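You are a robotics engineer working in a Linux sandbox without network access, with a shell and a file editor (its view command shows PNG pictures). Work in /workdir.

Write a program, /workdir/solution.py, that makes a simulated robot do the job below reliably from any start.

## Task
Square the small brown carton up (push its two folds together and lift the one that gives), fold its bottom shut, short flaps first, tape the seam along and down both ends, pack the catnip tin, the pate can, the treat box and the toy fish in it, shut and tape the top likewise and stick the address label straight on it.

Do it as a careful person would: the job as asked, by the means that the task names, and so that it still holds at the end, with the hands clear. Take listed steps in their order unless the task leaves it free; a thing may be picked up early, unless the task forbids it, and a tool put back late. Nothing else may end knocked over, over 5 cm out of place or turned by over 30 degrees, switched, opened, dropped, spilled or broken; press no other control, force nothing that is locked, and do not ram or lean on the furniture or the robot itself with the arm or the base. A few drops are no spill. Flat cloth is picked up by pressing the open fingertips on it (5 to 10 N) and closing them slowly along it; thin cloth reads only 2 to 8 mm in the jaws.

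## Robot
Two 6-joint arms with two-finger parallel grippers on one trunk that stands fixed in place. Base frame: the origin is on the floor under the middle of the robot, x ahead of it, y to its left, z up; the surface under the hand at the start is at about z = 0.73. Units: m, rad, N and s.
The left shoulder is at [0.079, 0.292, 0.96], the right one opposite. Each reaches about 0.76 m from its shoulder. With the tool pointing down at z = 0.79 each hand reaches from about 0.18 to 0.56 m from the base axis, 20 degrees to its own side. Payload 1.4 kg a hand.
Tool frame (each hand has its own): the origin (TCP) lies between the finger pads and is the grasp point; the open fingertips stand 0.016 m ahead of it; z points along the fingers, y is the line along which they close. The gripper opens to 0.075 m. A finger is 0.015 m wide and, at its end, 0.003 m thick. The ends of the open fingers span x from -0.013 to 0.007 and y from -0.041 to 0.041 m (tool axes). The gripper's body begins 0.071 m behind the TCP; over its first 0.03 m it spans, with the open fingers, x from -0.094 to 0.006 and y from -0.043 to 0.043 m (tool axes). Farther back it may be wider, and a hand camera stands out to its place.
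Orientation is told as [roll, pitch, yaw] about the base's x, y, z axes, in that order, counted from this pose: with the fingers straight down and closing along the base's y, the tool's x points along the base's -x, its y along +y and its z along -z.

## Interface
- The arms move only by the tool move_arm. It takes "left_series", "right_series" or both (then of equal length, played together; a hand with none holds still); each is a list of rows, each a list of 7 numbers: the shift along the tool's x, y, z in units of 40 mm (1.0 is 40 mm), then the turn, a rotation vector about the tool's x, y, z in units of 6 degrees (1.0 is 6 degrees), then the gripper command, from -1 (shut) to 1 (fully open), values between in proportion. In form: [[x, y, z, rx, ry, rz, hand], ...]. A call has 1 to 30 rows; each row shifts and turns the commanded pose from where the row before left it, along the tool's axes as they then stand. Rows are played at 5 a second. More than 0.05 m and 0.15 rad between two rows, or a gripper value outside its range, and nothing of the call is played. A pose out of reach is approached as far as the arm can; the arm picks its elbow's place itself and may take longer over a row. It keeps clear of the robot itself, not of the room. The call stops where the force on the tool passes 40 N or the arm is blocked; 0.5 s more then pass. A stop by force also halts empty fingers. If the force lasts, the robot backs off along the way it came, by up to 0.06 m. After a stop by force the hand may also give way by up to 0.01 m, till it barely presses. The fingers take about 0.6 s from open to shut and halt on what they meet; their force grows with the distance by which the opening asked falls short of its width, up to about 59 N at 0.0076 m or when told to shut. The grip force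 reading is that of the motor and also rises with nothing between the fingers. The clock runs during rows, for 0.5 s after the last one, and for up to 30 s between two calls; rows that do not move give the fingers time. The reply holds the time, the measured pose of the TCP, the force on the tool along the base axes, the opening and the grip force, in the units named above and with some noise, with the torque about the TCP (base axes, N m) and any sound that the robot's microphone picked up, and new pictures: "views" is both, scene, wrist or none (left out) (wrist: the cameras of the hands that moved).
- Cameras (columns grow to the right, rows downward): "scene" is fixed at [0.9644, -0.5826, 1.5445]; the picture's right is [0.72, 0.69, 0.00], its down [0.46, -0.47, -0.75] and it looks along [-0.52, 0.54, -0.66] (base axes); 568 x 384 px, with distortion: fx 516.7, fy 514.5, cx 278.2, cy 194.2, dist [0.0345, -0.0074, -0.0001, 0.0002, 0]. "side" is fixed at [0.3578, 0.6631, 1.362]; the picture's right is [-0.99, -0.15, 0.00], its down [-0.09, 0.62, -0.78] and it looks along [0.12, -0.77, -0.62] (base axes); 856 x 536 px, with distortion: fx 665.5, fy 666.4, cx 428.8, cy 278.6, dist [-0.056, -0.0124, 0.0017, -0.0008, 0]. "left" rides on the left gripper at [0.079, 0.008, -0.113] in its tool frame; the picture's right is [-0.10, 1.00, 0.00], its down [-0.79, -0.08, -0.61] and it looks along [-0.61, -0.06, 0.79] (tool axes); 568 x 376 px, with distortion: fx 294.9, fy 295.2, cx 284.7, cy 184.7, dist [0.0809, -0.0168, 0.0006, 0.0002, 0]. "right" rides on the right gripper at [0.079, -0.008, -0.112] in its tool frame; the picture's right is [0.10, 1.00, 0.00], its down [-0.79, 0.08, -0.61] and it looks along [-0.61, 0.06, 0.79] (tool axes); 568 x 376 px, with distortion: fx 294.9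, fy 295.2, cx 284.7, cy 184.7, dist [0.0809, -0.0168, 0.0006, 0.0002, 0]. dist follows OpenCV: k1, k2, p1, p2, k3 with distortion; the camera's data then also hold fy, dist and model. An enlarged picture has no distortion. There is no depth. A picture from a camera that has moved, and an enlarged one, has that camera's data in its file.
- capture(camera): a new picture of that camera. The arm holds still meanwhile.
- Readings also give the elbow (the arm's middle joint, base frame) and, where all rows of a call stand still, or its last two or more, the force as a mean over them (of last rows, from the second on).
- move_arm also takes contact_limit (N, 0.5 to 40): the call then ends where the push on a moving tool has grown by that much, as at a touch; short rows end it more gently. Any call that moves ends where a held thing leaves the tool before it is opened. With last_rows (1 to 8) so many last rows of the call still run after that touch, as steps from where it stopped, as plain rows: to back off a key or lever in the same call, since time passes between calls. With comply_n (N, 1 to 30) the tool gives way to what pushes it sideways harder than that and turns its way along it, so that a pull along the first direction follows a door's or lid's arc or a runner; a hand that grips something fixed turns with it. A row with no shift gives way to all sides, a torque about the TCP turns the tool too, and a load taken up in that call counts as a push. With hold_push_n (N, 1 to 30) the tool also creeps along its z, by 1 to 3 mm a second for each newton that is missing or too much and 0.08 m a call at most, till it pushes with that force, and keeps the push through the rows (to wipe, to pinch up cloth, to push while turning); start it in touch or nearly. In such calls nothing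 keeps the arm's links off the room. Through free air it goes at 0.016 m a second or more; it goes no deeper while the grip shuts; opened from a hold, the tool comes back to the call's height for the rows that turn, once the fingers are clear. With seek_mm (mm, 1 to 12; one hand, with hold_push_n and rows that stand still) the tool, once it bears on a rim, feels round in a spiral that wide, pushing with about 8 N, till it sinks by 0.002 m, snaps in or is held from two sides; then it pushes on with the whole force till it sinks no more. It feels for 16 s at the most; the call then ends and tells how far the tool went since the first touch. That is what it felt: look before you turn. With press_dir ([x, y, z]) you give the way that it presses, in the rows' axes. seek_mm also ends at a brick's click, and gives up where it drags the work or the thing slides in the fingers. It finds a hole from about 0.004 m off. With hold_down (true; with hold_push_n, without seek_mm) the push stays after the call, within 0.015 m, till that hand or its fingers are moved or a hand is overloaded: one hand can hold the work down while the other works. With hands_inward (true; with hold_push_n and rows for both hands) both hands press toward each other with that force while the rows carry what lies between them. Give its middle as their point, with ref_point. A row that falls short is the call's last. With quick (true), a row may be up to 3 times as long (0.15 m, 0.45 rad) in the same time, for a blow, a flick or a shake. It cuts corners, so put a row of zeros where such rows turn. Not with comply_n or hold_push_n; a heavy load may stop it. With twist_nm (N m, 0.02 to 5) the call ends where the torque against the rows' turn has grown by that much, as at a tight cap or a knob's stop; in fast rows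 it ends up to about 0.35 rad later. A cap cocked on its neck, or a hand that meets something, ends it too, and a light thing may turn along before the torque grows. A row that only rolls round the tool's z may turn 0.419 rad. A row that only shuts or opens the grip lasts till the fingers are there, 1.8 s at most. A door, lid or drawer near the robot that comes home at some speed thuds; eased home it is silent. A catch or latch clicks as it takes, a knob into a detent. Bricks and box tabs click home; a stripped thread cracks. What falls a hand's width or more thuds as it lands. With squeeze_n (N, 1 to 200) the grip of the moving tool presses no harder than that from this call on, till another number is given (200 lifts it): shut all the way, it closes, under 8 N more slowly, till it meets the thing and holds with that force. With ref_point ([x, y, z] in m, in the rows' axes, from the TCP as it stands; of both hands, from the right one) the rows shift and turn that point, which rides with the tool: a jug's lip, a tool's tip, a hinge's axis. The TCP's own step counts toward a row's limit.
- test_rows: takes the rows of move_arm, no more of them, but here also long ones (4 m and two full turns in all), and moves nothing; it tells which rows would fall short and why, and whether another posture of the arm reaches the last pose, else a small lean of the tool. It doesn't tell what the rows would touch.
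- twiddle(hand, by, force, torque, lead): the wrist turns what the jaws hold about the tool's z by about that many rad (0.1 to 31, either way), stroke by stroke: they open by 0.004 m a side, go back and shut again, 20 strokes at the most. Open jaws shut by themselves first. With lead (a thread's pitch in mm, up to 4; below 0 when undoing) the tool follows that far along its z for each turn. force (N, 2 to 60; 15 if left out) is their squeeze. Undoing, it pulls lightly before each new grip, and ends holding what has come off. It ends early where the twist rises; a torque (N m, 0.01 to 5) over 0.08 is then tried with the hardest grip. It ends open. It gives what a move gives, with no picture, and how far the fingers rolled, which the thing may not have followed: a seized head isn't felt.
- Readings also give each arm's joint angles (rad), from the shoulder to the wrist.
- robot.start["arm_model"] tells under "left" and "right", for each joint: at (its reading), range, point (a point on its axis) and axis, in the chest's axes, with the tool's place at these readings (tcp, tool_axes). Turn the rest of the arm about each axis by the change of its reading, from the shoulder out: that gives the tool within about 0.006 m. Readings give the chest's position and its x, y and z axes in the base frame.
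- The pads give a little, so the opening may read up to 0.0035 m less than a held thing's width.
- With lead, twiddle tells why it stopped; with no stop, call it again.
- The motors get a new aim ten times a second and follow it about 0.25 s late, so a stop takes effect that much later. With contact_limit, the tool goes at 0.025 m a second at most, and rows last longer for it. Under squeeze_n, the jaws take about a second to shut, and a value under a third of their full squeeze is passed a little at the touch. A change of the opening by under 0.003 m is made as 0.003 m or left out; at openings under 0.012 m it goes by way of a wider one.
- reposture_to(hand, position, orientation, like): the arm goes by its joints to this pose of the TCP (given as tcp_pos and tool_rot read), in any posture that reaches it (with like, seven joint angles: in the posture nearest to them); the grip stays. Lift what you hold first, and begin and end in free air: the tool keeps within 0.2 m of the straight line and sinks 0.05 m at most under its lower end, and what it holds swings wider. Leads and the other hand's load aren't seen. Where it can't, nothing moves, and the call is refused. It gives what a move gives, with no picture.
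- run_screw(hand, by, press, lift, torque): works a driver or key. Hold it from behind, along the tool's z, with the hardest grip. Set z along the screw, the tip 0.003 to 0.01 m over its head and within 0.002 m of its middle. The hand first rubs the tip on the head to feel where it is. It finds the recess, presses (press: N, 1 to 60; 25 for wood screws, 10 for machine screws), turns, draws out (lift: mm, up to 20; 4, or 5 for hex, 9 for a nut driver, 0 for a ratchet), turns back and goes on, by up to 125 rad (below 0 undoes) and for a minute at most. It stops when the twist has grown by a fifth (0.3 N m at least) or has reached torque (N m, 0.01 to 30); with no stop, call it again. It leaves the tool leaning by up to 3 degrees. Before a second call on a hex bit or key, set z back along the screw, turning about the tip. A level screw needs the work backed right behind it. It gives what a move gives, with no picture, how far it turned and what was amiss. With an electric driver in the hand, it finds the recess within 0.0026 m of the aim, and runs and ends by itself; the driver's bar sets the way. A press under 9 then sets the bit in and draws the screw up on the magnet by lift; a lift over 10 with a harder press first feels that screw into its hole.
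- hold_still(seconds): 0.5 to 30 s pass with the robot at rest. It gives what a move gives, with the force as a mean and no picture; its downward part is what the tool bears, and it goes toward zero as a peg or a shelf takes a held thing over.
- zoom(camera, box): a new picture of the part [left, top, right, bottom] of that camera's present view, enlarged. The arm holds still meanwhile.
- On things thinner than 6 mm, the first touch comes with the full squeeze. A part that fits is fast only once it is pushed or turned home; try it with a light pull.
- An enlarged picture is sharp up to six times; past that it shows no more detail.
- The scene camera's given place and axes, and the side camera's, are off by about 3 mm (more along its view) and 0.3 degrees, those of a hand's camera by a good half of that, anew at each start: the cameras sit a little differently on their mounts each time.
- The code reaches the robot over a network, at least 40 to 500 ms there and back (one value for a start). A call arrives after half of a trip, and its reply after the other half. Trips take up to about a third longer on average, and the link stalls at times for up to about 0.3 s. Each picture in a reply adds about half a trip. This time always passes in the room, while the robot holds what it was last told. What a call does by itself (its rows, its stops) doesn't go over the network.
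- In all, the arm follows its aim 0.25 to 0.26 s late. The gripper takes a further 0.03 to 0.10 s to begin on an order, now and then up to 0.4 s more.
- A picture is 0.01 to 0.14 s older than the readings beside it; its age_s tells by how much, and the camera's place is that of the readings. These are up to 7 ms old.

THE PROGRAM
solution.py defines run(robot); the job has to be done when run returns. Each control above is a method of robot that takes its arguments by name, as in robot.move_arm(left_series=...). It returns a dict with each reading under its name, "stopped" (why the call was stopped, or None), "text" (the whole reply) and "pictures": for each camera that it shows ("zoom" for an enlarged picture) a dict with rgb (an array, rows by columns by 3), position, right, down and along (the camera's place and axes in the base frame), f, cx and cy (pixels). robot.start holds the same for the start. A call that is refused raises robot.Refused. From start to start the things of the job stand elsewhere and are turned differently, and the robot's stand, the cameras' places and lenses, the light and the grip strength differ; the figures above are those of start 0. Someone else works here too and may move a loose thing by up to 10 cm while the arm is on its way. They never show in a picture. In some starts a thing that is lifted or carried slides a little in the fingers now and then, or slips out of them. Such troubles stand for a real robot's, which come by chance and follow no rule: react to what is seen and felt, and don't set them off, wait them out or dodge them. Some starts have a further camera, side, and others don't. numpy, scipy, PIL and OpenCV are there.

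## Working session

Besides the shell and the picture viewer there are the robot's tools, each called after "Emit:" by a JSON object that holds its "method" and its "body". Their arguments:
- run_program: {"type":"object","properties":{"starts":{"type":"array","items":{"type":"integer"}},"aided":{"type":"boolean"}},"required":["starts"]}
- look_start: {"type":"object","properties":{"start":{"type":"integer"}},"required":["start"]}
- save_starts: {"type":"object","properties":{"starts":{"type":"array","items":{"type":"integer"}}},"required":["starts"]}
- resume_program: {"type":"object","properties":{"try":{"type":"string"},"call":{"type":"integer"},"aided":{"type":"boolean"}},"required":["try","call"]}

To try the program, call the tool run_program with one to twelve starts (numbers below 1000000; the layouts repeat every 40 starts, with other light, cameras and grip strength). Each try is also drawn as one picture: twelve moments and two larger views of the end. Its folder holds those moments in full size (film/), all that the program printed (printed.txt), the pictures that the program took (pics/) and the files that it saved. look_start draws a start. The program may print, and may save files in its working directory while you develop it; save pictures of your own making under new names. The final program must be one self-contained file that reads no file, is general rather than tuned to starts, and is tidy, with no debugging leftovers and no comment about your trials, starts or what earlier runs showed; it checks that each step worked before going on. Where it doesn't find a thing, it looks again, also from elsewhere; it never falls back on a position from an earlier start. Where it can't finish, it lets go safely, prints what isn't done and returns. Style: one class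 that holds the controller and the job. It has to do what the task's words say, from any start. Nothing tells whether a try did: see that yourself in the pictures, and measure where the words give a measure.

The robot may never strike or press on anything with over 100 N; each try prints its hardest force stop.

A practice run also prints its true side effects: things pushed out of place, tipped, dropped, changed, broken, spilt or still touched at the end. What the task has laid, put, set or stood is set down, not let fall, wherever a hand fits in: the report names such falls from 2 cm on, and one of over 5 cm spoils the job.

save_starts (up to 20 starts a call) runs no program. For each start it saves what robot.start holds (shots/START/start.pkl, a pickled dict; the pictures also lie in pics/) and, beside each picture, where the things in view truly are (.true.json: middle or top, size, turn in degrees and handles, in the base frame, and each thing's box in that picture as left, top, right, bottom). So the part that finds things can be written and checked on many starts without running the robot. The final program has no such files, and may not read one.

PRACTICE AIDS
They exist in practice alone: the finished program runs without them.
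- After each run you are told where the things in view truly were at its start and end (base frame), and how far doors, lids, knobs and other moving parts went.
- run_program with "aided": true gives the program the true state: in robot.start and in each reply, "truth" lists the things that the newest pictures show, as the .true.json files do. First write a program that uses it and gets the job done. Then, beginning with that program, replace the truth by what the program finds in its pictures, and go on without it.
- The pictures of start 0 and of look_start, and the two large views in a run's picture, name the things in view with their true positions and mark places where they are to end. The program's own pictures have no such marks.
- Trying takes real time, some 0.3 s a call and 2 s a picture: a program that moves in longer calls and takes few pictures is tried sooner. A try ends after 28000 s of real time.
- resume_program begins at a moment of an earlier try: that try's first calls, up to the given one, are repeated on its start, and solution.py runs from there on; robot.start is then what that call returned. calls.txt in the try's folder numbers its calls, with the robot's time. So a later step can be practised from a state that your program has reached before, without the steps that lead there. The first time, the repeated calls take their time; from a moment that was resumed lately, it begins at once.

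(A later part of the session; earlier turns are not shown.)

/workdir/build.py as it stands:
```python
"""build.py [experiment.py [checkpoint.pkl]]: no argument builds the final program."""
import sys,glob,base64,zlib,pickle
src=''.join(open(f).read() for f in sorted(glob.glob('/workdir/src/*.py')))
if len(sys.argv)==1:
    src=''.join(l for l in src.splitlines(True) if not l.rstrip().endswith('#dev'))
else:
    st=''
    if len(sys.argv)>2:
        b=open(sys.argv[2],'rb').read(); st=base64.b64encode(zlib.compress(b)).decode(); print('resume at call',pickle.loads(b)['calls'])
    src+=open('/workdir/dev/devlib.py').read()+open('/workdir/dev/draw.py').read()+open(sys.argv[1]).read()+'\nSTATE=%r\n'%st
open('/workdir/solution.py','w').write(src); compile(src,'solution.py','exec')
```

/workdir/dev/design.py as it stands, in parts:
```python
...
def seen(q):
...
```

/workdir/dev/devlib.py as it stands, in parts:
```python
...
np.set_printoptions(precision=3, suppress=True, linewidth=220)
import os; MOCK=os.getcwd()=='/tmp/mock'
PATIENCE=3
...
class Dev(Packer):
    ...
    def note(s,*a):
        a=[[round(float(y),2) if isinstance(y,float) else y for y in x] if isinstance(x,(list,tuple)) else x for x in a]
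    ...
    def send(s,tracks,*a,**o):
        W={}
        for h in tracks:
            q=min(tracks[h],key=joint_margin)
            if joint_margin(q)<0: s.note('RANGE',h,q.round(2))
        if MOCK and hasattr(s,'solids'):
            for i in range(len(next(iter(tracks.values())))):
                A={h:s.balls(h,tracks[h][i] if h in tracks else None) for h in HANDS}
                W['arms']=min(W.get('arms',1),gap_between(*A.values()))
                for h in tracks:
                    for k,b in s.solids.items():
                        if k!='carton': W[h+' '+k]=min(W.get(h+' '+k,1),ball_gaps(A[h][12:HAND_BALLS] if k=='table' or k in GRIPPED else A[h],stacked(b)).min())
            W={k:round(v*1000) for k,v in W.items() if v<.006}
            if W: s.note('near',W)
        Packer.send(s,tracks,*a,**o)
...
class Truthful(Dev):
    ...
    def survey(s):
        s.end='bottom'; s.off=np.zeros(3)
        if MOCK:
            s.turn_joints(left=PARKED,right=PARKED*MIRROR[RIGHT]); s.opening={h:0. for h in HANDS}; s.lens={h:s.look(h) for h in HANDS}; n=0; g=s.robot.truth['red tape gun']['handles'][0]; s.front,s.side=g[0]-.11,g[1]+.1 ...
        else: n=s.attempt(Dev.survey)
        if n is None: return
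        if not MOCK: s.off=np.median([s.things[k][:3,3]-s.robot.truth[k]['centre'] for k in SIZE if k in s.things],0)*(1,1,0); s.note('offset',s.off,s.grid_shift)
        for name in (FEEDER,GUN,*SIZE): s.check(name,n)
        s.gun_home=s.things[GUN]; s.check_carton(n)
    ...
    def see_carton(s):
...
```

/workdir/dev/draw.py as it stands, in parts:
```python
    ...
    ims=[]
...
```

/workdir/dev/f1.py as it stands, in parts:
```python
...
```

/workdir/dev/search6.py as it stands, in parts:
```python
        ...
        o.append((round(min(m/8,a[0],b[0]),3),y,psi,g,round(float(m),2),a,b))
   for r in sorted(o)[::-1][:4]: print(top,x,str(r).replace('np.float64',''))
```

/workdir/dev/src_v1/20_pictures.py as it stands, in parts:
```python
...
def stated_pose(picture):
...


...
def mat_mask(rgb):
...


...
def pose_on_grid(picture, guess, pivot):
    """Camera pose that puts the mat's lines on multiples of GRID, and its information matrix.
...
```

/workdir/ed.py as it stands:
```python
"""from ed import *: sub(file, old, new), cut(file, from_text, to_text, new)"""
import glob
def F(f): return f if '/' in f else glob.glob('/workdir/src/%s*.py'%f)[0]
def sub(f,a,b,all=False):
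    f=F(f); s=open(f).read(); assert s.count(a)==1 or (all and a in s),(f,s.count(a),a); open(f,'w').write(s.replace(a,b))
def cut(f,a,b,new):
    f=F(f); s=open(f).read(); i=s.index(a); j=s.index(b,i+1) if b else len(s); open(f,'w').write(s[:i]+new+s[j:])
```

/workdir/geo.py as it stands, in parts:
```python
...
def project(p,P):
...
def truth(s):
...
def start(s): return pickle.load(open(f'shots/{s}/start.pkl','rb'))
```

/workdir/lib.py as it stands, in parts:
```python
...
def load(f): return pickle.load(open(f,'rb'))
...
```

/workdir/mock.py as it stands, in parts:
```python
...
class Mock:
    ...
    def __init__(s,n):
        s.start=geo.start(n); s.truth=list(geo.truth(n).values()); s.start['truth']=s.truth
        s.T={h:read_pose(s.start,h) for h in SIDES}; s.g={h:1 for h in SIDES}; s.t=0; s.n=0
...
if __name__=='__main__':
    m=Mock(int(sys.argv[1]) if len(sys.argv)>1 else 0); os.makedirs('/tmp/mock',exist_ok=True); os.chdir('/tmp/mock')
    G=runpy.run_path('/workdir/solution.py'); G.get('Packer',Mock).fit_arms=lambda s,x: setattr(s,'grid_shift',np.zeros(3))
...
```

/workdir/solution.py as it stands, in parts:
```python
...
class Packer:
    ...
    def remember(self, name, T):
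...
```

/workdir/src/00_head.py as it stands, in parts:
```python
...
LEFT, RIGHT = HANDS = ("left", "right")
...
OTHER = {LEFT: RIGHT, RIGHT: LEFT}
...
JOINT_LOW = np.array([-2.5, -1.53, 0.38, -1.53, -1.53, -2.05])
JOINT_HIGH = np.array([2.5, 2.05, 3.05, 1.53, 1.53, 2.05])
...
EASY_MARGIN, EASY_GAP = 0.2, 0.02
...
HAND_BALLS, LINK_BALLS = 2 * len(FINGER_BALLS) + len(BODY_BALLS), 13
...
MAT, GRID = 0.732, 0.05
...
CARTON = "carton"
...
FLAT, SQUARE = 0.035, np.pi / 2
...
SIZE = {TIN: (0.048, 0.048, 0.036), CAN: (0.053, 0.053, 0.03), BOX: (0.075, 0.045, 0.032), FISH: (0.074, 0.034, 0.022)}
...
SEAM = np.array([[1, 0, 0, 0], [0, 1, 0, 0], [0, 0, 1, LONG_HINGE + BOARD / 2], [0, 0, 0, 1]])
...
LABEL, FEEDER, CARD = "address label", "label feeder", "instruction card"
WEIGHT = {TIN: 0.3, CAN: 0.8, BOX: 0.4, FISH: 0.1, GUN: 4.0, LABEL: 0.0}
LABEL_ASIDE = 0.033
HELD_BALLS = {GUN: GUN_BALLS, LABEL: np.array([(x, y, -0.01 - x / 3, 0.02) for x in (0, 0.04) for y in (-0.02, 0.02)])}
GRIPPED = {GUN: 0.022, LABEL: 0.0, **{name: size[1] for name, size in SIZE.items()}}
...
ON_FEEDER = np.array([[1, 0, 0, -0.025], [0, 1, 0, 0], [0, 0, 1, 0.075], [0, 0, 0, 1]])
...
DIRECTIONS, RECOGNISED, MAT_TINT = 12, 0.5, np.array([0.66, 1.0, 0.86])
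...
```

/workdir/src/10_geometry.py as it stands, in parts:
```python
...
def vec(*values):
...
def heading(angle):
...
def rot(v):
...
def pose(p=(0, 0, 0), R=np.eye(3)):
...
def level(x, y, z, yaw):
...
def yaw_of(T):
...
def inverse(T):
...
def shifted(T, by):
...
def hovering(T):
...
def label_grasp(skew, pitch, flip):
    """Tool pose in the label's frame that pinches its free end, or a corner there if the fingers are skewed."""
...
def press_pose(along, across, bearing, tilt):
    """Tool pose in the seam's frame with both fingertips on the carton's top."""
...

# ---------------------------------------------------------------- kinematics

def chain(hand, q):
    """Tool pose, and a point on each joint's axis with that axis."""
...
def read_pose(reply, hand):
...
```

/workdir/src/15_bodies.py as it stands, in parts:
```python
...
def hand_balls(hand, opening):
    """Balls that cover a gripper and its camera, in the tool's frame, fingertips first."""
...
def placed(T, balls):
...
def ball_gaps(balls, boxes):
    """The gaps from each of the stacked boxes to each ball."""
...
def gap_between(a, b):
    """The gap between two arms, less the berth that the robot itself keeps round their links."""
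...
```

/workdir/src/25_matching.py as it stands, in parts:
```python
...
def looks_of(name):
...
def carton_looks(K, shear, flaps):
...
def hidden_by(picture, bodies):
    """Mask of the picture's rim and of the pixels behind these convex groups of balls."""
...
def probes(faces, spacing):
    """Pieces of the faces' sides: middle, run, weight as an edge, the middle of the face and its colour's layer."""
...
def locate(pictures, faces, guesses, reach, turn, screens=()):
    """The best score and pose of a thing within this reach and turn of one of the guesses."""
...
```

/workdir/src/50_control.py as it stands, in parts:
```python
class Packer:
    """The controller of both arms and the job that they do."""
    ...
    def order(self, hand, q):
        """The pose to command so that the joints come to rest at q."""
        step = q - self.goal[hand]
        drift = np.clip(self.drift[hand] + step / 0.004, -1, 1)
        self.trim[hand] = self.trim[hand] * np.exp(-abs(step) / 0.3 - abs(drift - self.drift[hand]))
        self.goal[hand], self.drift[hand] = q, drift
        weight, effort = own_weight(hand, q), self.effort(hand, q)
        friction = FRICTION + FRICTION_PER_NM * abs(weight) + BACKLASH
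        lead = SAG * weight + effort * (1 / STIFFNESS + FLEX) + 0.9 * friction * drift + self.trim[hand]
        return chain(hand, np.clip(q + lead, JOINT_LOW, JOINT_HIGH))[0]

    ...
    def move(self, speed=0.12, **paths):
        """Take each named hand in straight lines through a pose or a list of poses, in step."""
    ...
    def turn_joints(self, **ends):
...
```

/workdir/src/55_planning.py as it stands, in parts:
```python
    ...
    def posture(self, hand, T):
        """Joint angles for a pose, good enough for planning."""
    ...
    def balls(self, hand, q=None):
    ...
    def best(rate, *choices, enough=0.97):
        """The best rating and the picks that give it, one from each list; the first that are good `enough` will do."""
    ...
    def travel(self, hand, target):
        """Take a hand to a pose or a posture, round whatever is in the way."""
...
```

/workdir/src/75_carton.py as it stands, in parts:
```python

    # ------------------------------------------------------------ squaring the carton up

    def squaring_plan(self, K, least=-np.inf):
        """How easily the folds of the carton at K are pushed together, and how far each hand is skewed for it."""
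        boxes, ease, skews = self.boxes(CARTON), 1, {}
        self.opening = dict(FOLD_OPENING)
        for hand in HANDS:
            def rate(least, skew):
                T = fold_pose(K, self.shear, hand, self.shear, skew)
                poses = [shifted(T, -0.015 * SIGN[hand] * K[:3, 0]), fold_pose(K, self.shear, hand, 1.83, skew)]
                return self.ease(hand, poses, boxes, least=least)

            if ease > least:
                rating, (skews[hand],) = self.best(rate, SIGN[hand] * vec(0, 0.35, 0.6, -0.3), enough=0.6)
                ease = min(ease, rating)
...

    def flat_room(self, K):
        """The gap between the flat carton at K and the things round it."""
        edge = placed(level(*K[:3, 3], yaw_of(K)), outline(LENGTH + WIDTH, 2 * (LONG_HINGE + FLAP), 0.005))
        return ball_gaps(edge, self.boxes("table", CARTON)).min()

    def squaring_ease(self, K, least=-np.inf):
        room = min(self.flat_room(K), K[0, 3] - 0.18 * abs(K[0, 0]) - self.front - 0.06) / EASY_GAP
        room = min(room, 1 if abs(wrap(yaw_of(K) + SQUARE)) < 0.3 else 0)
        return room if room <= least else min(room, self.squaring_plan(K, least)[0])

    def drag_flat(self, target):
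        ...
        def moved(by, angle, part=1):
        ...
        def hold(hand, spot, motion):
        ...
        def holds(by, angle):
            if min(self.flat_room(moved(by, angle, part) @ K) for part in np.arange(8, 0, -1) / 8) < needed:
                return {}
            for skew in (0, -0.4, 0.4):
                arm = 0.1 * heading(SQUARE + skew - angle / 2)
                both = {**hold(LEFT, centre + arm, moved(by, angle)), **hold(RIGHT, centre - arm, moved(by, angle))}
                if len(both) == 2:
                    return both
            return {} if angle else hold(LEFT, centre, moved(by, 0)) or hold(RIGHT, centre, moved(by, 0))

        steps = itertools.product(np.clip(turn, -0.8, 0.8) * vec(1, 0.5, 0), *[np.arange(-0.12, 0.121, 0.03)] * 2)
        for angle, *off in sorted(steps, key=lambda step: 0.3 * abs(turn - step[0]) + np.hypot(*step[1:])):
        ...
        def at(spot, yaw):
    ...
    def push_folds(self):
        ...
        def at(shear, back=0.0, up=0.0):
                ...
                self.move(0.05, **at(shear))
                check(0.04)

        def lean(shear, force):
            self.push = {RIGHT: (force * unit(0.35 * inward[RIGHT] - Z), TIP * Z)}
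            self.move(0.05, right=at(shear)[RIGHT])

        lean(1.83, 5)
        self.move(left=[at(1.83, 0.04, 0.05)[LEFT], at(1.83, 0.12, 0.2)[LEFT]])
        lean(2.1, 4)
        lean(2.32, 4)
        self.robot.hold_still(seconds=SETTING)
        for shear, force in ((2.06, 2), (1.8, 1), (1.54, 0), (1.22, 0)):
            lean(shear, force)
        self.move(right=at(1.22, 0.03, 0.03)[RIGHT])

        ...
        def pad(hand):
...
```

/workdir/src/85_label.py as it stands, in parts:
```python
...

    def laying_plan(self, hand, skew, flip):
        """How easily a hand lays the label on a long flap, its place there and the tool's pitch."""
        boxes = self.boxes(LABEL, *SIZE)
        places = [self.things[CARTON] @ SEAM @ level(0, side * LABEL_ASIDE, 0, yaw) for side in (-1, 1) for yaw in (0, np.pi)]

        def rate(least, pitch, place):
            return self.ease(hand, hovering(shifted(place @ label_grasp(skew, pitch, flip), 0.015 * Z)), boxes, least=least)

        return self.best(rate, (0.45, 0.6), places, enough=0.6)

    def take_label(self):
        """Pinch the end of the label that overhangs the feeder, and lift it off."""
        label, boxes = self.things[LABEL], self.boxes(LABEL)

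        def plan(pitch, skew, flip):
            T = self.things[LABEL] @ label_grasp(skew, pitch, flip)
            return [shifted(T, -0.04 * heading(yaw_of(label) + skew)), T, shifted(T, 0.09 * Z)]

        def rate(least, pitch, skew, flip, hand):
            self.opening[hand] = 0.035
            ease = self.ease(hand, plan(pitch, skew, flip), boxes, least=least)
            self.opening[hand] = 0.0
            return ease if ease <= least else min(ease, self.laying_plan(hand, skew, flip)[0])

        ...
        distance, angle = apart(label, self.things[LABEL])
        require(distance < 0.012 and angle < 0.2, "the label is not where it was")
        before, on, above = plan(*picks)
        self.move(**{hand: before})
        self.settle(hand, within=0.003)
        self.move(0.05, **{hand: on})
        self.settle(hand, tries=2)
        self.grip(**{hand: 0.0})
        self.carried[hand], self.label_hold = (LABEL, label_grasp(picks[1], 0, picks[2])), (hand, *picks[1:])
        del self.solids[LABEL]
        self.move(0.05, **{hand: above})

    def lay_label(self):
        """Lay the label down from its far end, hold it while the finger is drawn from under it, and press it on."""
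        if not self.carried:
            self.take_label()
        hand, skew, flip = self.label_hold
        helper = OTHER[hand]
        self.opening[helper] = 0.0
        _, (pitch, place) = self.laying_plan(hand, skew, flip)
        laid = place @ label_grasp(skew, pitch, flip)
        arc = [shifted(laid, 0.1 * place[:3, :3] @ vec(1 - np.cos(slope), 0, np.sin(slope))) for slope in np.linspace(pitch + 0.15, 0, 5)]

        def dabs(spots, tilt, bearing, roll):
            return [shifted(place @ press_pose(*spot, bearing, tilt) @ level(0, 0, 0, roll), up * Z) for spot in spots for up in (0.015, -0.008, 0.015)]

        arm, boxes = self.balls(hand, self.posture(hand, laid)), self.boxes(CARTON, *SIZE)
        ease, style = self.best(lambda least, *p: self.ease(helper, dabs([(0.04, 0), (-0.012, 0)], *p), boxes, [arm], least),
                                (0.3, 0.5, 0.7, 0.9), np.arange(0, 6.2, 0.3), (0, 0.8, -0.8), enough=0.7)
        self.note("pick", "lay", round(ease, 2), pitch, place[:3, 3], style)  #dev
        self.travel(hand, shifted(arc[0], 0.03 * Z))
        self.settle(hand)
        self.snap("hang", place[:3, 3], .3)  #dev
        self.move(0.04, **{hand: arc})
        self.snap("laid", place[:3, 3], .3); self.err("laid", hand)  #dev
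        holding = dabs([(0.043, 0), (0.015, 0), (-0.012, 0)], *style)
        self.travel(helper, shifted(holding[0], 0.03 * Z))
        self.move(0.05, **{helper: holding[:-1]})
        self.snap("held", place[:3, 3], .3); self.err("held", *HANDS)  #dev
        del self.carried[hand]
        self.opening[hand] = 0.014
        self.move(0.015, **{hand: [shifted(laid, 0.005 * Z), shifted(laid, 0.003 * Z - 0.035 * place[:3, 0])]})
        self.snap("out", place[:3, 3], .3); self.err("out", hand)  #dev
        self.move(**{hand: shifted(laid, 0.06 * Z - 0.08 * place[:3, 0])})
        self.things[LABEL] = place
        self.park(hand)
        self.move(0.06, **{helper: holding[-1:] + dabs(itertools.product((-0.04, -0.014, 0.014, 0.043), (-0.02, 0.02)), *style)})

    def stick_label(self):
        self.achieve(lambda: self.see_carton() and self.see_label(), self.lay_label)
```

```bash
cd /workdir && python3 - <<'EOF'
from ed import *
sub('50','''        step = q - self.goal[hand]
        drift =''','''        q = np.clip(q, JOINT_LOW, JOINT_HIGH)
        step = q - self.goal[hand]
        drift =''')
sub('75','''            for skew in (0, -0.4, 0.4):
                arm = 0.1 * heading(SQUARE + skew - angle / 2)
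                both = {**hold(LEFT, centre + arm, moved(by, angle)), **hold(RIGHT, centre - arm, moved(by, angle))}
                if len(both) == 2:
                    return both
''','''            for skew in (0, -0.4, 0.4):
                arm = heading(SQUARE + skew - angle / 2)
                arm *= 0.13 if abs(arm @ K[:3, 2]) < 0.7 else 0.105
                both = {**hold(LEFT, centre + arm, moved(by, angle)), **hold(RIGHT, centre - arm, moved(by, angle))}
                if len(both) == 2 and min(gap_between(*(self.balls(h, self.posture(h, moved(by, angle, part) @ T)) for h, T in both.items()))
                                          for part in (0, 1)) > 0.005:
                    return both
''')
cut('85','    def laying_plan','    def take_label','''    def laying_plan(self, hand, skew, flip, least=-np.inf):
        """How easily a hand lays the label on a long flap; its pitch, the place, and how the other hand presses."""
        boxes, helper, styles = self.boxes(LABEL, *SIZE), OTHER[hand], {}
        places = [self.things[CARTON] @ SEAM @ level(0, side * LABEL_ASIDE, 0, yaw) for side in (-1, 1) for yaw in (0, np.pi)]
        self.opening = {h: 0.0 for h in HANDS}

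        def rate(floor, pitch, index):
            floor, laid = max(least, floor), places[index] @ label_grasp(skew, pitch, flip)
            ease = self.ease(hand, hovering(shifted(laid, 0.015 * Z)), boxes, least=floor)
            if ease <= floor:
                return ease
            arms = [self.balls(hand, self.posture(hand, laid))]
            rating, styles[pitch, index] = self.best(
                lambda low, *p: self.ease(helper, dabs(places[index], LABEL_HOLDS[::2], *p)[::3], boxes, arms, max(floor, low)),
                (0.3, 0.5, 0.7, 0.9), np.arange(0, 6.2, 0.3), (0, 0.8, -0.8, 1.6, -1.6), enough=0.7)
            return min(ease, rating)

        ease, (pitch, index) = self.best(rate, (0.45, 0.6), range(4), enough=0.55)
        return ease, pitch, places[index], styles.get((pitch, index))

''')
sub('85','''            self.opening[hand] = 0.0
            return ease if ease <= least else min(ease, self.laying_plan(hand, skew, flip)[0])''','''            return ease if ease <= least else min(ease, self.laying_plan(hand, skew, flip, least)[0])''')
cut('85','        self.opening[helper] = 0.0\n','        laid = place','        ease, pitch, place, style = self.laying_plan(hand, skew, flip)\n')
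cut('85','\n        def dabs(spots','        self.note("pick", "lay"','')
sub('85','dabs([(0.043, 0), (0.015, 0), (-0.012, 0)], *style)','dabs(place, LABEL_HOLDS, *style)')
sub('85','dabs(itertools.product','dabs(place, itertools.product')
sub('10','''

# ---------------------------------------------------------------- kinematics''','''

def dabs(place, spots, tilt, bearing, roll):
    """Tool poses that press the fingertips on one spot of the label after the other."""
    return [shifted(place @ press_pose(*spot, bearing, tilt) @ level(0, 0, 0, roll), up * Z)
            for spot in spots for up in (0.018, -0.008, 0.018)]


# ---------------------------------------------------------------- kinematics''')
sub('00','LABEL_ASIDE = 0.033','LABEL_ASIDE, LABEL_HOLDS = 0.033, ((0.043, 0), (0.015, 0), (-0.012, 0))')
EOF
python3 build.py dev/f1.py; for n in 20 0 16 22 24 25 29 32 38; do echo == $n; python3 mock.py $n 2>&1 | sed 's/np.float64//g' | cut -c1-150 | grep -E "TROUBLE|RANGE|near|pick la|Error|Trouble|drag|room"; done
```

```text
== 20
  47 pick drag ['left', 'right'] [0.314 0.11  0.738] [ 0.066 -0.07   0.   ] [-21.458 -21.458]
  74 RANGE left [ 0.09  1.04  0.62  1.98 -0.63  0.75]
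  493 pick label 0.72 [0.45, 0, 1] left
  498 near {'left label feeder': -51}
  499 pick lay -0.72 0.6 [0.413 0.01  0.837] [0.7, 1.2, 1.6]
  506 near {'arms': 0}
  507 near {'arms': -24}
  510 near {'arms': -28}
  513 near {'arms': -50}
  514 travel left room -0.011678341160476245
  514 near {'arms': -43}
== 0
  48 pick drag ['left', 'right'] [0.46  0.065 0.738] [-0.054 -0.085  0.   ] [-11.435 -11.435]
  74 RANGE left [ 0.01  0.84  0.96  1.54 -0.76  0.29]
  495 pick label 0.64 [0.15, 0.9, 1] right
  500 near {'right label feeder': -37}
  501 pick lay -0.72 0.6 [0.409 0.01  0.837] [0.3, 0.0, 0]
  509 near {'arms': 2}
== 16
  48 pick drag ['left', 'right'] [0.446 0.13  0.738] [ 0.003 -0.11   0.   ] [-18.239 -18.239]
  74 RANGE left [ 0.09  1.45 -0.21  2.18 -0.74  0.4 ]
  257 TROUBLE the left arm has no room for its next move require < pick < straddle_flap < spread_pair < spread_flaps < achieve
  258 TROUBLE the left arm has no room for its next move require < pick < straddle_flap < spread_pair < spread_flaps < achieve
  259 TROUBLE the left arm has no room for its next move require < pick < straddle_flap < spread_pair < spread_flaps < achieve
    if s.troubles>=PATIENCE: raise KeyError('too much trouble')
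KeyError: 'too much trouble'
== 22
  47 pick drag ['left', 'right'] [ 0.354 -0.005  0.738] [ 0.006 -0.075  0.   ] [-1.847 -1.847]
  493 pick label 0.56 [0.15, 0.6, 1] right
  497 near {'right label feeder': -38}
  498 pick lay -0.72 0.6 [0.413 0.01  0.837] [0.3, 0.0, 0]
  506 near {'arms': 2}
== 24
  47 pick drag ['left', 'right'] [0.571 0.174 0.738] [-0.163 -0.114  0.   ] [6.662 6.662]
  256 TROUBLE the left arm has no room for its next move require < pick < straddle_flap < spread_pair < spread_flaps < achieve
  257 TROUBLE the left arm has no room for its next move require < pick < straddle_flap < spread_pair < spread_flaps < achieve
  258 TROUBLE the left arm has no room for its next move require < pick < straddle_flap < spread_pair < spread_flaps < achieve
    if s.troubles>=PATIENCE: raise KeyError('too much trouble')
KeyError: 'too much trouble'
== 25
  48 pick drag [] [0.439 0.152 0.738] [ 0.161 -0.112  0.   ] [16.623  0.   ]
  48 TROUBLE the flat carton cannot be slid into place require < drag_flat < achieve
  50 pick drag [] [0.439 0.152 0.738] [ 0.161 -0.112  0.   ] [16.623  0.   ]
  50 TROUBLE the flat carton cannot be slid into place require < drag_flat < achieve
  51 pick drag [] [0.439 0.152 0.738] [ 0.161 -0.112  0.   ] [16.623  0.   ]
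  51 TROUBLE the flat carton cannot be slid into place require < drag_flat < achieve
    self.achieve(is_placed, lambda: self.drag_flat(at(*picks)), tries=8)
    if s.troubles>=PATIENCE: raise KeyError('too much trouble')
KeyError: 'too much trouble'
== 29
  46 pick drag ['left', 'right'] [0.549 0.167 0.738] [-0.105 -0.147  0.   ] [8.569 8.569]
  72 RANGE left [ 0.09  1.4  -0.13  2.13 -0.74  0.4 ]
  493 pick label 0.67 [0.15, 0.6, 1] right
  497 near {'right label feeder': -36}
  498 pick lay -0.72 0.6 [0.417 0.01  0.837] [0.3, 0.0, 0]
  506 near {'arms': 2}
== 32
  46 pick drag ['left', 'right'] [0.456 0.077 0.738] [-0.076 -0.097  0.   ] [21.117 21.117]
  493 pick label 0.64 [0.15, 0.9, 1] right
  497 near {'right label feeder': -38}
  498 pick lay -0.72 0.6 [0.413 0.01  0.837] [0.3, 0.0, 0]
  506 near {'arms': 2}
== 38
  35 near {'right address label': -1}
  36 near {'right address label': -2}
  38 near {'right address label': -2}
  47 pick drag ['left', 'right'] [0.351 0.143 0.738] [-0.021 -0.083  0.   ] [-16.993 -16.993]
  263 near {'left instruction card': 4}
  497 pick label 0.74 [0.3, 0.9, 1] right
  501 near {'right label feeder': -46}
  502 pick lay -0.72 0.6 [0.377 0.012 0.837] [0.3, 0.0, 0]
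  510 near {'arms': 3}
```

```bash
cd /workdir && cat > w/layouts.py <<'EOF'
from lib import *
import geo
L={}
for n in range(40):
    st=geo.start(n); T=geo.truth(n); P=[]
    for c,p in st['pictures'].items():
        p=dict(p,pose=stated_pose(p)); m=mat_mask(p['rgb'])>0
        if m.sum()<3000: continue
        g=[]
        if c in HANDS: b=placed(read_pose(st,c),hand_balls(c,.075)); g=[b[:18:2],b[1:18:2],b[12:29]]
        p['hidden']=hidden_by(p,g); k=np.median(p['rgb'][m],0); p['tint']=np.float32(MAT_TINT*k[1]/k); p['c']=c
        if c in HANDS:
            f=pose_on_grid(p,p['pose'],read_pose(st,c)[:3,3])
            if not f: continue
            p['pose']=f[0]
        P.append(p)
    F=[p for p in P if p['c'] not in HANDS]
    xs, ys = np.arange(0.05, 0.8, 0.004), np.arange(-0.6, 0.8, 0.004); plane = np.stack(np.broadcast_arrays(xs[:, None], ys, MAT), -1)
    mat = sum(cv2.remap(mat_mask(p["rgb"]) & ~p["hidden"], np.float32(project(p, plane)), None, cv2.INTER_NEAREST) for p in F) >= 1
    front=xs[mat.sum(1)>30].min(); yy=ys[mat.sum(0)>15]; side=max(yy.max(),yy.min()+.755)
    if 'red tape gun' in T: g=T['red tape gun']['handles'][0]; rel=np.round([g[0]-front,side-g[1]],3)
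    else: rel=None; T['red tape gun']=dict(name='red tape gun',handles=[[front+.11,side-.1,.761]],centre=[front+.2,side-.08,.761],yaw=2,tilt=0)
    tiles=lambda yaws,xr:[level(front+x,side-y,MAT,a) for x in xr for y in np.arange(.15,.8,.1) for a in yaws]
    s,C=locate(F,looks_of(CARD),tiles([0],(.35,.45,.55)),.05,.7); out=[]
    if LABEL not in T:
        t,G=locate(F,looks_of(FEEDER),tiles([0],(.15,.25,.35,.45)),.05,.8); G=G@ON_FEEDER; T[LABEL]=dict(name=LABEL,centre=G[:3,3].tolist(),yaw=np.degrees(yaw_of(G))-90,tilt=0); out.append((round(t,2),G[:2,3],round(T[LABEL]['yaw'])))
    print(n,'%.3f %.3f'%(front,side),rel,'card %.2f'%s,(C[:2,3]-(front,side)).round(2),round(np.degrees(yaw_of(C))),*out,[k for k in SIZE if k not in T])
    L[n]=dict(front=front,side=side,card=C,truth=T)
pickle.dump(L,open('w/layouts.pkl','wb'))
EOF
./r w/layouts.py | sed 's/np.float64//g;s/array//g'
```

```text
0 0.286 0.432 [0.11  0.109] card 0.64 [ 0.42 -0.35] 0 []
1 0.234 0.472 None card 0.68 [ 0.4  -0.36] -2 []
2 0.282 0.372 None card 0.61 [ 0.4  -0.38] -1 []
3 0.214 0.528 None card 0.62 [ 0.52 -0.49] 8 []
4 0.186 0.528 None card 0.45 [ 0.4  -0.29] -1 []
5 0.286 0.420 None card 0.59 [ 0.46 -0.27] -7 []
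6 0.382 0.528 None card 0.67 [ 0.48 -0.34] -16 []
7 0.286 0.372 None card 0.56 [ 0.46 -0.35] 0 []
8 0.338 0.428 None card 0.68 [ 0.46 -0.36] 10 []
9 0.238 0.476 None card 0.65 [ 0.41 -0.28] 7 []
10 0.286 0.532 None card 0.68 [ 0.5  -0.42] -2 []
11 0.234 0.576 None card 0.72 [ 0.44 -0.28] 3 []
12 0.338 0.528 None card 0.58 [ 0.51 -0.49] 19 []
13 0.338 0.376 None card 0.71 [ 0.43 -0.35] 0 []
14 0.234 0.376 None card 0.67 [ 0.45 -0.26] -1 []
15 0.182 0.580 None card 0.66 [ 0.43 -0.35] 0 []
16 0.290 0.524 [0.099 0.091] card 0.71 [ 0.38 -0.34] -2 []
17 0.234 0.380 None card 0.64 [ 0.39 -0.27] -1 []
18 0.226 0.375 None card 0.67 [ 0.47 -0.43] -8 []
19 0.234 0.424 None card 0.67 [ 0.43 -0.33] 0 []
20 0.174 0.484 [0.142 0.106] card 0.41 [ 0.48 -0.36] 7 []
21 0.326 0.480 None card 0.59 [ 0.44 -0.36] 0 []
22 0.234 0.376 [0.081 0.113] card 0.62 [ 0.41 -0.25] 6 []
23 0.286 0.528 None card 0.67 [ 0.39 -0.22] 4 []
24 0.286 0.528 [0.102 0.085] card 0.62 [ 0.42 -0.41] -6 []
25 0.234 0.528 [0.101 0.109] card 0.69 [ 0.42 -0.4 ] 12 []
26 0.182 0.576 None card 0.68 [ 0.46 -0.29] -4 []
27 0.286 0.420 None card 0.64 [ 0.42 -0.34] 0 []
28 0.286 0.476 None card 0.62 [ 0.41 -0.36] -4 []
29 0.338 0.528 [0.066 0.102] card 0.73 [ 0.42 -0.39] -6 []
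30 0.234 0.472 None card 0.65 [ 0.43 -0.34] 0 []
31 0.190 0.576 None card 0.62 [ 0.42 -0.39] 0 []
32 0.234 0.428 [0.106 0.106] card 0.67 [ 0.49 -0.43] -9 []
33 0.238 0.528 None card 0.70 [ 0.47 -0.38] -7 []
34 0.238 0.376 None card 0.71 [ 0.45 -0.37] -11 []
35 0.338 0.576 None card 0.63 [ 0.47 -0.45] 9 []
36 0.238 0.500 None card 0.69 [ 0.47 -0.41] 16 []
37 0.238 0.532 None card 0.64 [ 0.48 -0.41] -2 []
38 0.186 0.528 [0.074 0.123] card 0.64 [ 0.45 -0.32] -8 []
39 0.238 0.572 None card 0.65 [ 0.5  -0.42] -10 []
```

```bash
cd /workdir && python3 - <<'EOF'
from ed import *
sub('/workdir/mock.py',"s.truth=list(geo.truth(n).values());","L=geo.pickle.load(open('/workdir/w/layouts.pkl','rb'))[n]; s.start['layout']=L; s.truth=list(L['truth'].values());")
sub('/workdir/mock.py',"os.makedirs('/tmp/mock',exist_ok=True); os.chdir('/tmp/mock')","d='/tmp/mock'+''.join(sys.argv[1:2]); os.makedirs(d,exist_ok=True); os.chdir(d)")
D='/workdir/dev/devlib.py'
sub(D,"MOCK=os.getcwd()=='/tmp/mock'","MOCK=os.getcwd().startswith('/tmp/mock')")
sub(D,"g=s.robot.truth['red tape gun']['handles'][0]; s.front,s.side=g[0]-.11,g[1]+.1; s.remember(CARD,level(s.front+.43,s.side-.35,MAT,0))","L=s.robot.start['layout']; s.front,s.side=L['front'],L['side']; s.remember(CARD,L['card']); s.solids['table']=[(pose((s.front+.415,s.side-.725,MAT-.02)),vec(.44,.735,.02))]")
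sub(D,"A[h][12:HAND_BALLS] if k=='table' or k in GRIPPED else A[h]","A[h][12:HAND_BALLS] if k=='table' or k in GRIPPED or s.label_hold else A[h]")
sub(D,"if v<.006}","if v<.001}")
sub('75','''        self.move(left=[at(1.83, 0.04, 0.05)[LEFT], at(1.83, 0.12, 0.2)[LEFT]])
''','''        self.move(left=[at(1.83, 0.04, 0.04)[LEFT], at(1.83, 0.09, 0.06)[LEFT]])
        self.turn_joints(left=self.goal[LEFT] + vec(0.1, -0.4, 0, 0, 0, 0))
''')
sub('85','''        ease, (pitch, index) = self.best(rate, (0.45, 0.6), range(4), enough=0.55)
        return ease, pitch, places[index], styles.get((pitch, index))''','''        ease, (pitch, index) = self.best(rate, (0.45, 0.6), range(4), enough=0.55)
        return ease, pitch, inverse(self.things[CARTON]) @ places[index], styles.get((pitch, index))''')
sub('85','''        self.opening[hand] = 0.035
        self.travel(hand, plan(*picks)[0])''','''        self.label_hold = hand, *picks[1:], *self.laying_plan(hand, *picks[1:])[1:]
        self.opening[hand] = 0.035
        self.travel(hand, plan(*picks)[0])''')
sub('85','self.carried[hand], self.label_hold = (LABEL, label_grasp(picks[1], 0, picks[2])), (hand, *picks[1:])','self.carried[hand] = LABEL, label_grasp(picks[1], 0, picks[2])')
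cut('85','        hand, skew, flip = self.label_hold','        laid = place','''        self.see_carton()
        hand, skew, flip, pitch, place, style = self.label_hold
        helper, place = OTHER[hand], self.things[CARTON] @ place
''')
sub('85','round(ease, 2), pitch, place[:3, 3], style)','pitch, place[:3, 3], style)')
EOF
cat > mockall.sh <<'EOF'
#!/bin/sh
# mockall.sh layouts...: problems of the kinematic smoke test
echo "$@" | tr ' ' '\n' | OMP_NUM_THREADS=1 OPENBLAS_NUM_THREADS=1 xargs -P2 -I{} sh -c 'timeout 250 python3 -u mock.py {} > /tmp/mock_{}.txt 2>&1'
for n in "$@"; do awk -v n=$n '/^[a-z_]+$/{s=$0} /TROUBLE|RANGE|near|room -/{ $1=""; if(!seen[$0]++ && c[s]++<2) print n, s, $0} /^mock ok/{ok=1} END{if(!ok) print n, s, "unfinished"}' /tmp/mock_$n.txt; done | sed 's/np.float64//g; s/ require <.*//' | cut -c1-130
EOF
python3 build.py dev/f1.py; time sh mockall.sh $(seq 0 39)
```

```text
0 stick_label  near {'arms': 1}
1 stick_label  near {'arms': 0}
2 stick_label  near {'arms': -1}
3 stick_label  near {'arms': -1}
4 pack  TROUBLE the left arm has no room for its next move
5 stick_label  near {'arms': -1}
6 square_up  TROUBLE repeated tries had no effect
7 stick_label  near {'arms': -1}
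7 stick_label  travel right room -0.01598012502057957
9 stick_label  near {'arms': -1}
10 clear_mat  near {'arms': 0}
10 clear_mat  near {'arms': -14}
11 square_up  TROUBLE the flat carton cannot be slid into place
12 stick_label  near {'arms': -1}
13 pack  TROUBLE the left arm has no room for its next move
14 stick_label  near {'arms': -1}
14 stick_label  travel right room -0.014890402162724824
15 square_up  TROUBLE the flat carton cannot be slid into place
16 stick_label  near {'arms': -1}
17 stick_label  near {'arms': 1}
17 stick_label  near {'arms': -15}
18 stick_label  near {'arms': -1}
19 stick_label  near {'arms': 1}
20 stick_label  near {'arms': -26}
20 stick_label  travel left room -0.012249259604067777
21 stick_label  near {'arms': 0}
22 stick_label  near {'arms': 0}
23 stick_label  near {'arms': 0}
24 square_up  RANGE left [ 0.19 1.43 0.38 1.68 -0.71 0.52]
24 stick_label  near {'arms': 1}
25 square_up  TROUBLE the flat carton cannot be slid into place
26 square_up  TROUBLE the flat carton cannot be slid into place
27 stick_label  near {'arms': 1}
28 stick_label  near {'arms': -2}
28 stick_label  near {'arms': -7}
29 pack  TROUBLE the left arm has no room for its next move
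30 stick_label  near {'arms': 1}
31 pack  TROUBLE the right arm has no room for its next move
32 stick_label  near {'arms': 1}
33 stick_label  near {'arms': 1}
34 stick_label  near {'arms': 1}
35 stick_label  near {'arms': 0}
36 stick_label  near {'arms': -26}
36 stick_label  travel left room -0.01224925960407108
37 stick_label  near {'arms': 1}
38 clear_mat  near {'right address label': -1}
38 clear_mat  near {'right address label': -2}
39 stick_label  near {'arms': 0}
real	3m55.031s
user	7m14.651s
sys	0m2.726s
```

```bash
cd /workdir && for n in 6 11 15 25 26; do echo == $n; sed -n '/^square_up/,$p' /tmp/mock_$n.txt | sed 's/np.float64//g' | sed -n 2,4p | cut -c1-130; done; for n in 4 13 29 31; do echo == $n; sed -n '/^pack/,$p' /tmp/mock_$n.txt | sed -n 2,8p | grep -v shift| cut -c1-90 | tr '\n' ';'; echo; done; ./r -c "
from lib import *
L=load('w/layouts.pkl')
for n in sorted(L,key=lambda n:-L[n]['truth'][LABEL]['centre'][1])[:14]:
    T=L[n]['truth']; print(n,round(L[n]['front'],2),round(L[n]['side'],2),T[LABEL]['centre'],T[LABEL]['yaw']+90,L[n]['card'][:2,3])
"; sed -n '/^clear_mat/,/^square/p' /tmp/mock_10.txt
```

```text
== 6
  48 pick flat place 1 [((0.4720000000000003), (0.020000000000000018)), -1.57]
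  48 pick drag ['left', 'right'] [0.508 0.173 0.738] [-0.036 -0.033  0.   ] [-15.731  -7.866]
  55 pick drag ['left', 'right'] [0.472 0.14  0.738] [0. 0. 0.] [-7.866 -0.   ]
== 11
  47 pick flat place 1 [((0.48000000000000015), (-0.06)), -1.77]
  47 pick drag [] [0.397 0.209 0.738] [ 0.203 -0.149  0.   ] [-5.272 -0.   ]
  47 TROUBLE the flat carton cannot be slid into place require < drag_flat < achieve
== 15
  48 pick flat place 1 [((0.48000000000000015), (-0.08)), -1.37]
  48 pick drag [] [0.364 0.275 0.738] [ 0.236 -0.235  0.   ] [109.38   0.  ]
  48 TROUBLE the flat carton cannot be slid into place require < drag_flat < achieve
== 25
  48 pick flat place 1 [((0.48000000000000015), (-0.08)), -1.57]
  48 pick drag [] [0.439 0.152 0.738] [ 0.161 -0.112  0.   ] [16.623  0.   ]
  48 TROUBLE the flat carton cannot be slid into place require < drag_flat < achieve
== 26
  47 pick flat place 1 [((0.4400000000000001), (0.0)), -1.57]
  47 pick drag [] [0.31  0.206 0.738] [ 0.25  -0.086  0.   ] [14.004  0.   ]
  47 TROUBLE the flat carton cannot be slid into place require < drag_flat < achieve
== 4
  252 pick place 1 [0.4 0. ] -0.9 now -4.51;  260 pick left -0.48 [0.85];  260 TROUBLE the left arm has no room for its next move require < pick < straddle_flap < ;  261 pick place 1 [0.4 0. ] -0.9 now 1;  261 pick left -0.48 [0.85];  261 TROUBLE the left arm has no room for its next move require < pick < straddle_flap < ;
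== 13
  239 pick place 0.86 [ 0.428 -0.02 ] -1.05 now -5.17;  247 pick left -5.14 [0.85];  247 TROUBLE the left arm has no room for its next move require < pick < straddle_flap < ;  248 pick place 0.86 [ 0.428 -0.02 ] -1.05 now 0.86;  248 pick left -5.14 [0.85];  248 TROUBLE the left arm has no room for its next move require < pick < straddle_flap < ;
== 29
  247 pick place 0.86 [ 0.428 -0.02 ] -1.05 now -5.17;  255 pick left -5.14 [0.85];  255 TROUBLE the left arm has no room for its next move require < pick < straddle_flap < ;  256 pick place 0.86 [ 0.428 -0.02 ] -1.05 now 0.86;  256 pick left -5.14 [0.85];  256 TROUBLE the left arm has no room for its next move require < pick < straddle_flap < ;
== 31
  269 pick place 0.71 [ 0.34 -0.14] -1.05 now -4.11;  277 pick left 0.84 [0.85];  279 pick right -0.11 [-0.35];  279 TROUBLE the right arm has no room for its next move require < pick < straddle_flap <;  281 pick place 0.71 [ 0.34 -0.14] -1.05 now 0.71;  281 pick left 0.84 [0.85];
31 0.19 0.58 [0.483, -0.06, 0.807] -21.0 [0.607 0.183]
26 0.18 0.58 [0.448, -0.07, 0.807] -9.0 [0.646 0.287]
6 0.38 0.53 [0.67, -0.085, 0.807] 14.0 [0.86  0.185]
39 0.24 0.57 [0.561, -0.087, 0.807] 25.0 [0.74  0.156]
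15 0.18 0.58 [0.49, -0.09, 0.807] 0.0 [0.609 0.234]
35 0.34 0.58 [0.624, -0.101, 0.807] -22.0 [0.81  0.126]
12 0.34 0.53 [0.623, -0.12, 0.807] -8.0 [0.849 0.041]
38 0.19 0.53 [0.524, -0.13, 0.807] 4.0 [0.632 0.208]
10 0.29 0.53 [0.64, -0.14, 0.807] 6.0 [0.782 0.113]
23 0.29 0.53 [0.622, -0.145, 0.807] 27.0 [0.681 0.303]
16 0.29 0.52 [0.624, -0.154, 0.807] -36.0 [0.673 0.184]
3 0.21 0.53 [0.565, -0.157, 0.807] -29.0 [0.738 0.038]
4 0.19 0.53 [0.532, -0.157, 0.807] -17.0 [0.581 0.239]
11 0.23 0.58 [0.476, -0.157, 0.807] -12.0 [0.67  0.292]
clear_mat
  4 pick toy fish right 1 [0, 0, 0, 0.0]
  4 pick spot 1 [ 0.336 -0.46 ] 0
  15 pick pate can right 0.85 [0, 0, 0, 1.4]
  15 pick spot 0.58 [ 0.426 -0.46 ] 0
  26 pick catnip tin right 1 [0, 0, 0, 1.75]
  26 pick spot 1 [ 0.336 -0.34 ] 0
  36 pick treat box right -2.48 [-0.35, 0.4, -0.8, 0.0]
  36 pick treat box left 0.67 [0, -0.4, -0.7, 3.14]
  36 pick spot 0.18 [ 0.336 -0.25 ] 0
  42 near {'arms': 0}
  43 near {'arms': -14}
  44 near {'arms': -14}
  45 near {'arms': -14}
  46 near {'arms': -12}
  47 pick treat box right 1 [0, 0, 0, 0.0]
  47 pick spot 0.82 [ 0.336 -0.58 ] -1.5
  47 travel right room -0.0010576244090750291
  47 near {'arms': -65}
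  49 near {'arms': -86}
  50 near {'arms': -98}
  51 near {'arms': -97}
  52 near {'arms': -98}
  53 near {'arms': -79}
square_up
```

```bash
cd /workdir
python3 - <<'EOF'
from ed import *
cut('75','    def flat_room(self, K):','    def squaring_ease','')
sub('75','''
    # ------------------------------------------------------------ squaring the carton up
''','''
    # ------------------------------------------------------------ squaring the carton up

    def room_gauge(self):
        """A function that rates the room round the carton in some poses like `ease`; it need not gain any on its way."""
        edges = np.pad(probes(carton_looks(np.eye(4), self.shear, self.flaps), 0.03)[0], ((0, 0), (0, 1)))
        others = self.boxes("table", CARTON, *filter(self.is_packed, SIZE))

        def gap(K):
            return ball_gaps(placed(K, edges), others).min()

        needed = min(gap(self.things[CARTON]), 0.012) - 0.002
        return lambda *way: gap(way[-1]) / EASY_GAP if all(gap(K) > needed for K in way[::-1]) else -1
''')
EOF
cat > w/maps.py <<'EOF'
from lib import *
import sys
def packer(f):
    s=Packer.__new__(Packer); s.__dict__.update(load(f)); s.note=lambda *a:None; return s
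def show(cols,xs,ys):
    print('      '+'   '.join(n.ljust(len(ys)) for n in cols))
    for x in xs[::-1]: print('%.2f  '%x+'   '.join(''.join('.' if (e:=f(x,y))<0 else str(min(9,int(e*10))) for y in ys[::-1]) for f in cols.values()))
if __name__=='__main__':
  for n in sys.argv[1:]:
    s=packer('/tmp/mock%s/ck_2.pkl'%n); K=s.things[CARTON]; s.things[CARTON]=shifted(K,Z); flat=s.room_gauge(); s.shear=SQUARE; up=s.room_gauge(); s.flaps[1]=SQUARE; low=s.room_gauge(); s.shear=FLAT
    def over(yaws,make,room,rate):
        def f(x,y):
            def r(least,a):
                T=make(x,y,a); e=room(T); return e if e<=max(least,0) else min(e,rate(T,max(least,0)))
            return s.best(r,yaws,enough=.85)[0]-1e-6
        return f
    A=lambda z:lambda x,y,a:level(x,y,z,a)
    print(n,'y from .28 to -.16'); show({'square':over(vec(0,.25,-.25,.5,-.5)-SQUARE,lambda x,y,a:pose((x,y,K[2,3]),rot((a-yaw_of(K))*Z)@K[:3,:3]),flat,lambda T,l:s.squaring_plan(T,l)[0]),
     'crease':over(SQUARE+vec(0,-.2,.2,-.4),A(.858),up,s.creasing_ease),'tape1':over((.4,.55,.28,.7,.1),A(.858),up,s.taping_ease),
     'pack':over((-.9,-.75,-1.05,-.55,-.35),A(.784),low,s.packing_ease),'crease2':over(SQUARE+vec(0,-.2,.2,-.4),A(.784),low,s.creasing_ease),'tape2':over((.4,.55,.28,.7,.1),A(.784),low,s.taping_ease)},np.arange(max(.26,s.front+.07),.53,.03),np.arange(-.16,.29,.04))
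EOF
time ./r w/maps.py 26 31 6
```

```text
26 y from .28 to -.16
      square         crease         tape1          pack           crease2        tape2       
0.53  ............   ............   ............   ............   ............   ............
0.50  ............   ............   ............   ............   ....4.......   ............
0.47  ............   ............   ...0........   ............   ...51.......   ...0........
0.44  ............   ....8.......   ..068.......   ............   ...93.......   ..147.......
0.41  ............   ...59.......   .04885......   ............   ..995.......   .01465......
0.38  ............   ...99.......   .17898......   ............   ..999.......   ...048......
0.35  ............   ..4995......   .27898......   ............   .79998......   ....13......
0.32  ..17........   ..99999.....   0488898.....   .....8.....7   .999998995.7   ............
0.29  ............   .09999999999   ............   ....1666..99   .99999999999   ............
0.26  ...49999992.   .59999999999   ............   ............   799999999999   ............
31 y from .28 to -.16
      square         crease         tape1          pack           crease2        tape2       
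0.50  ............   ............   ............   ............   ............   ............
0.47  ............   ............   ............   ............   ...5........   ............
0.44  ............   ............   ..048.......   ............   ...9........   ...22.......
0.41  ............   ...58.......   .04886......   ............   ..992.......   ..0366......
0.38  ...24.......   ...987......   .17898......   ............   ..99898.....   ...0485.....
0.35  ...9........   ..499995....   .278986.....   .....57....9   .79999998..6   ....133.....
0.32  ..19777.....   ..9999999999   0488898.....   .....899.599   .99999999999   ............
0.29  ..18997687..   .09999999999   ............   ....16689999   .99999999999   ............
0.26  ...8999992..   .59999999999   ............   ............   799999999999   ............
6 y from .28 to -.16
      square         crease         tape1          pack           crease2        tape2       
0.51  ...1.6......   ......484...   ............   ...........0   ....499999..   ......0.....
0.48  ...45899899.   .....89998..   .....21.....   .........378   ....9999999.   ...03552....
0.45  ..499999999.   ....6999996.   ...146541...   ........7999   ...999999999   ..18898995..
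real	0m7.937s
user	0m7.747s
sys	0m0.075s
```

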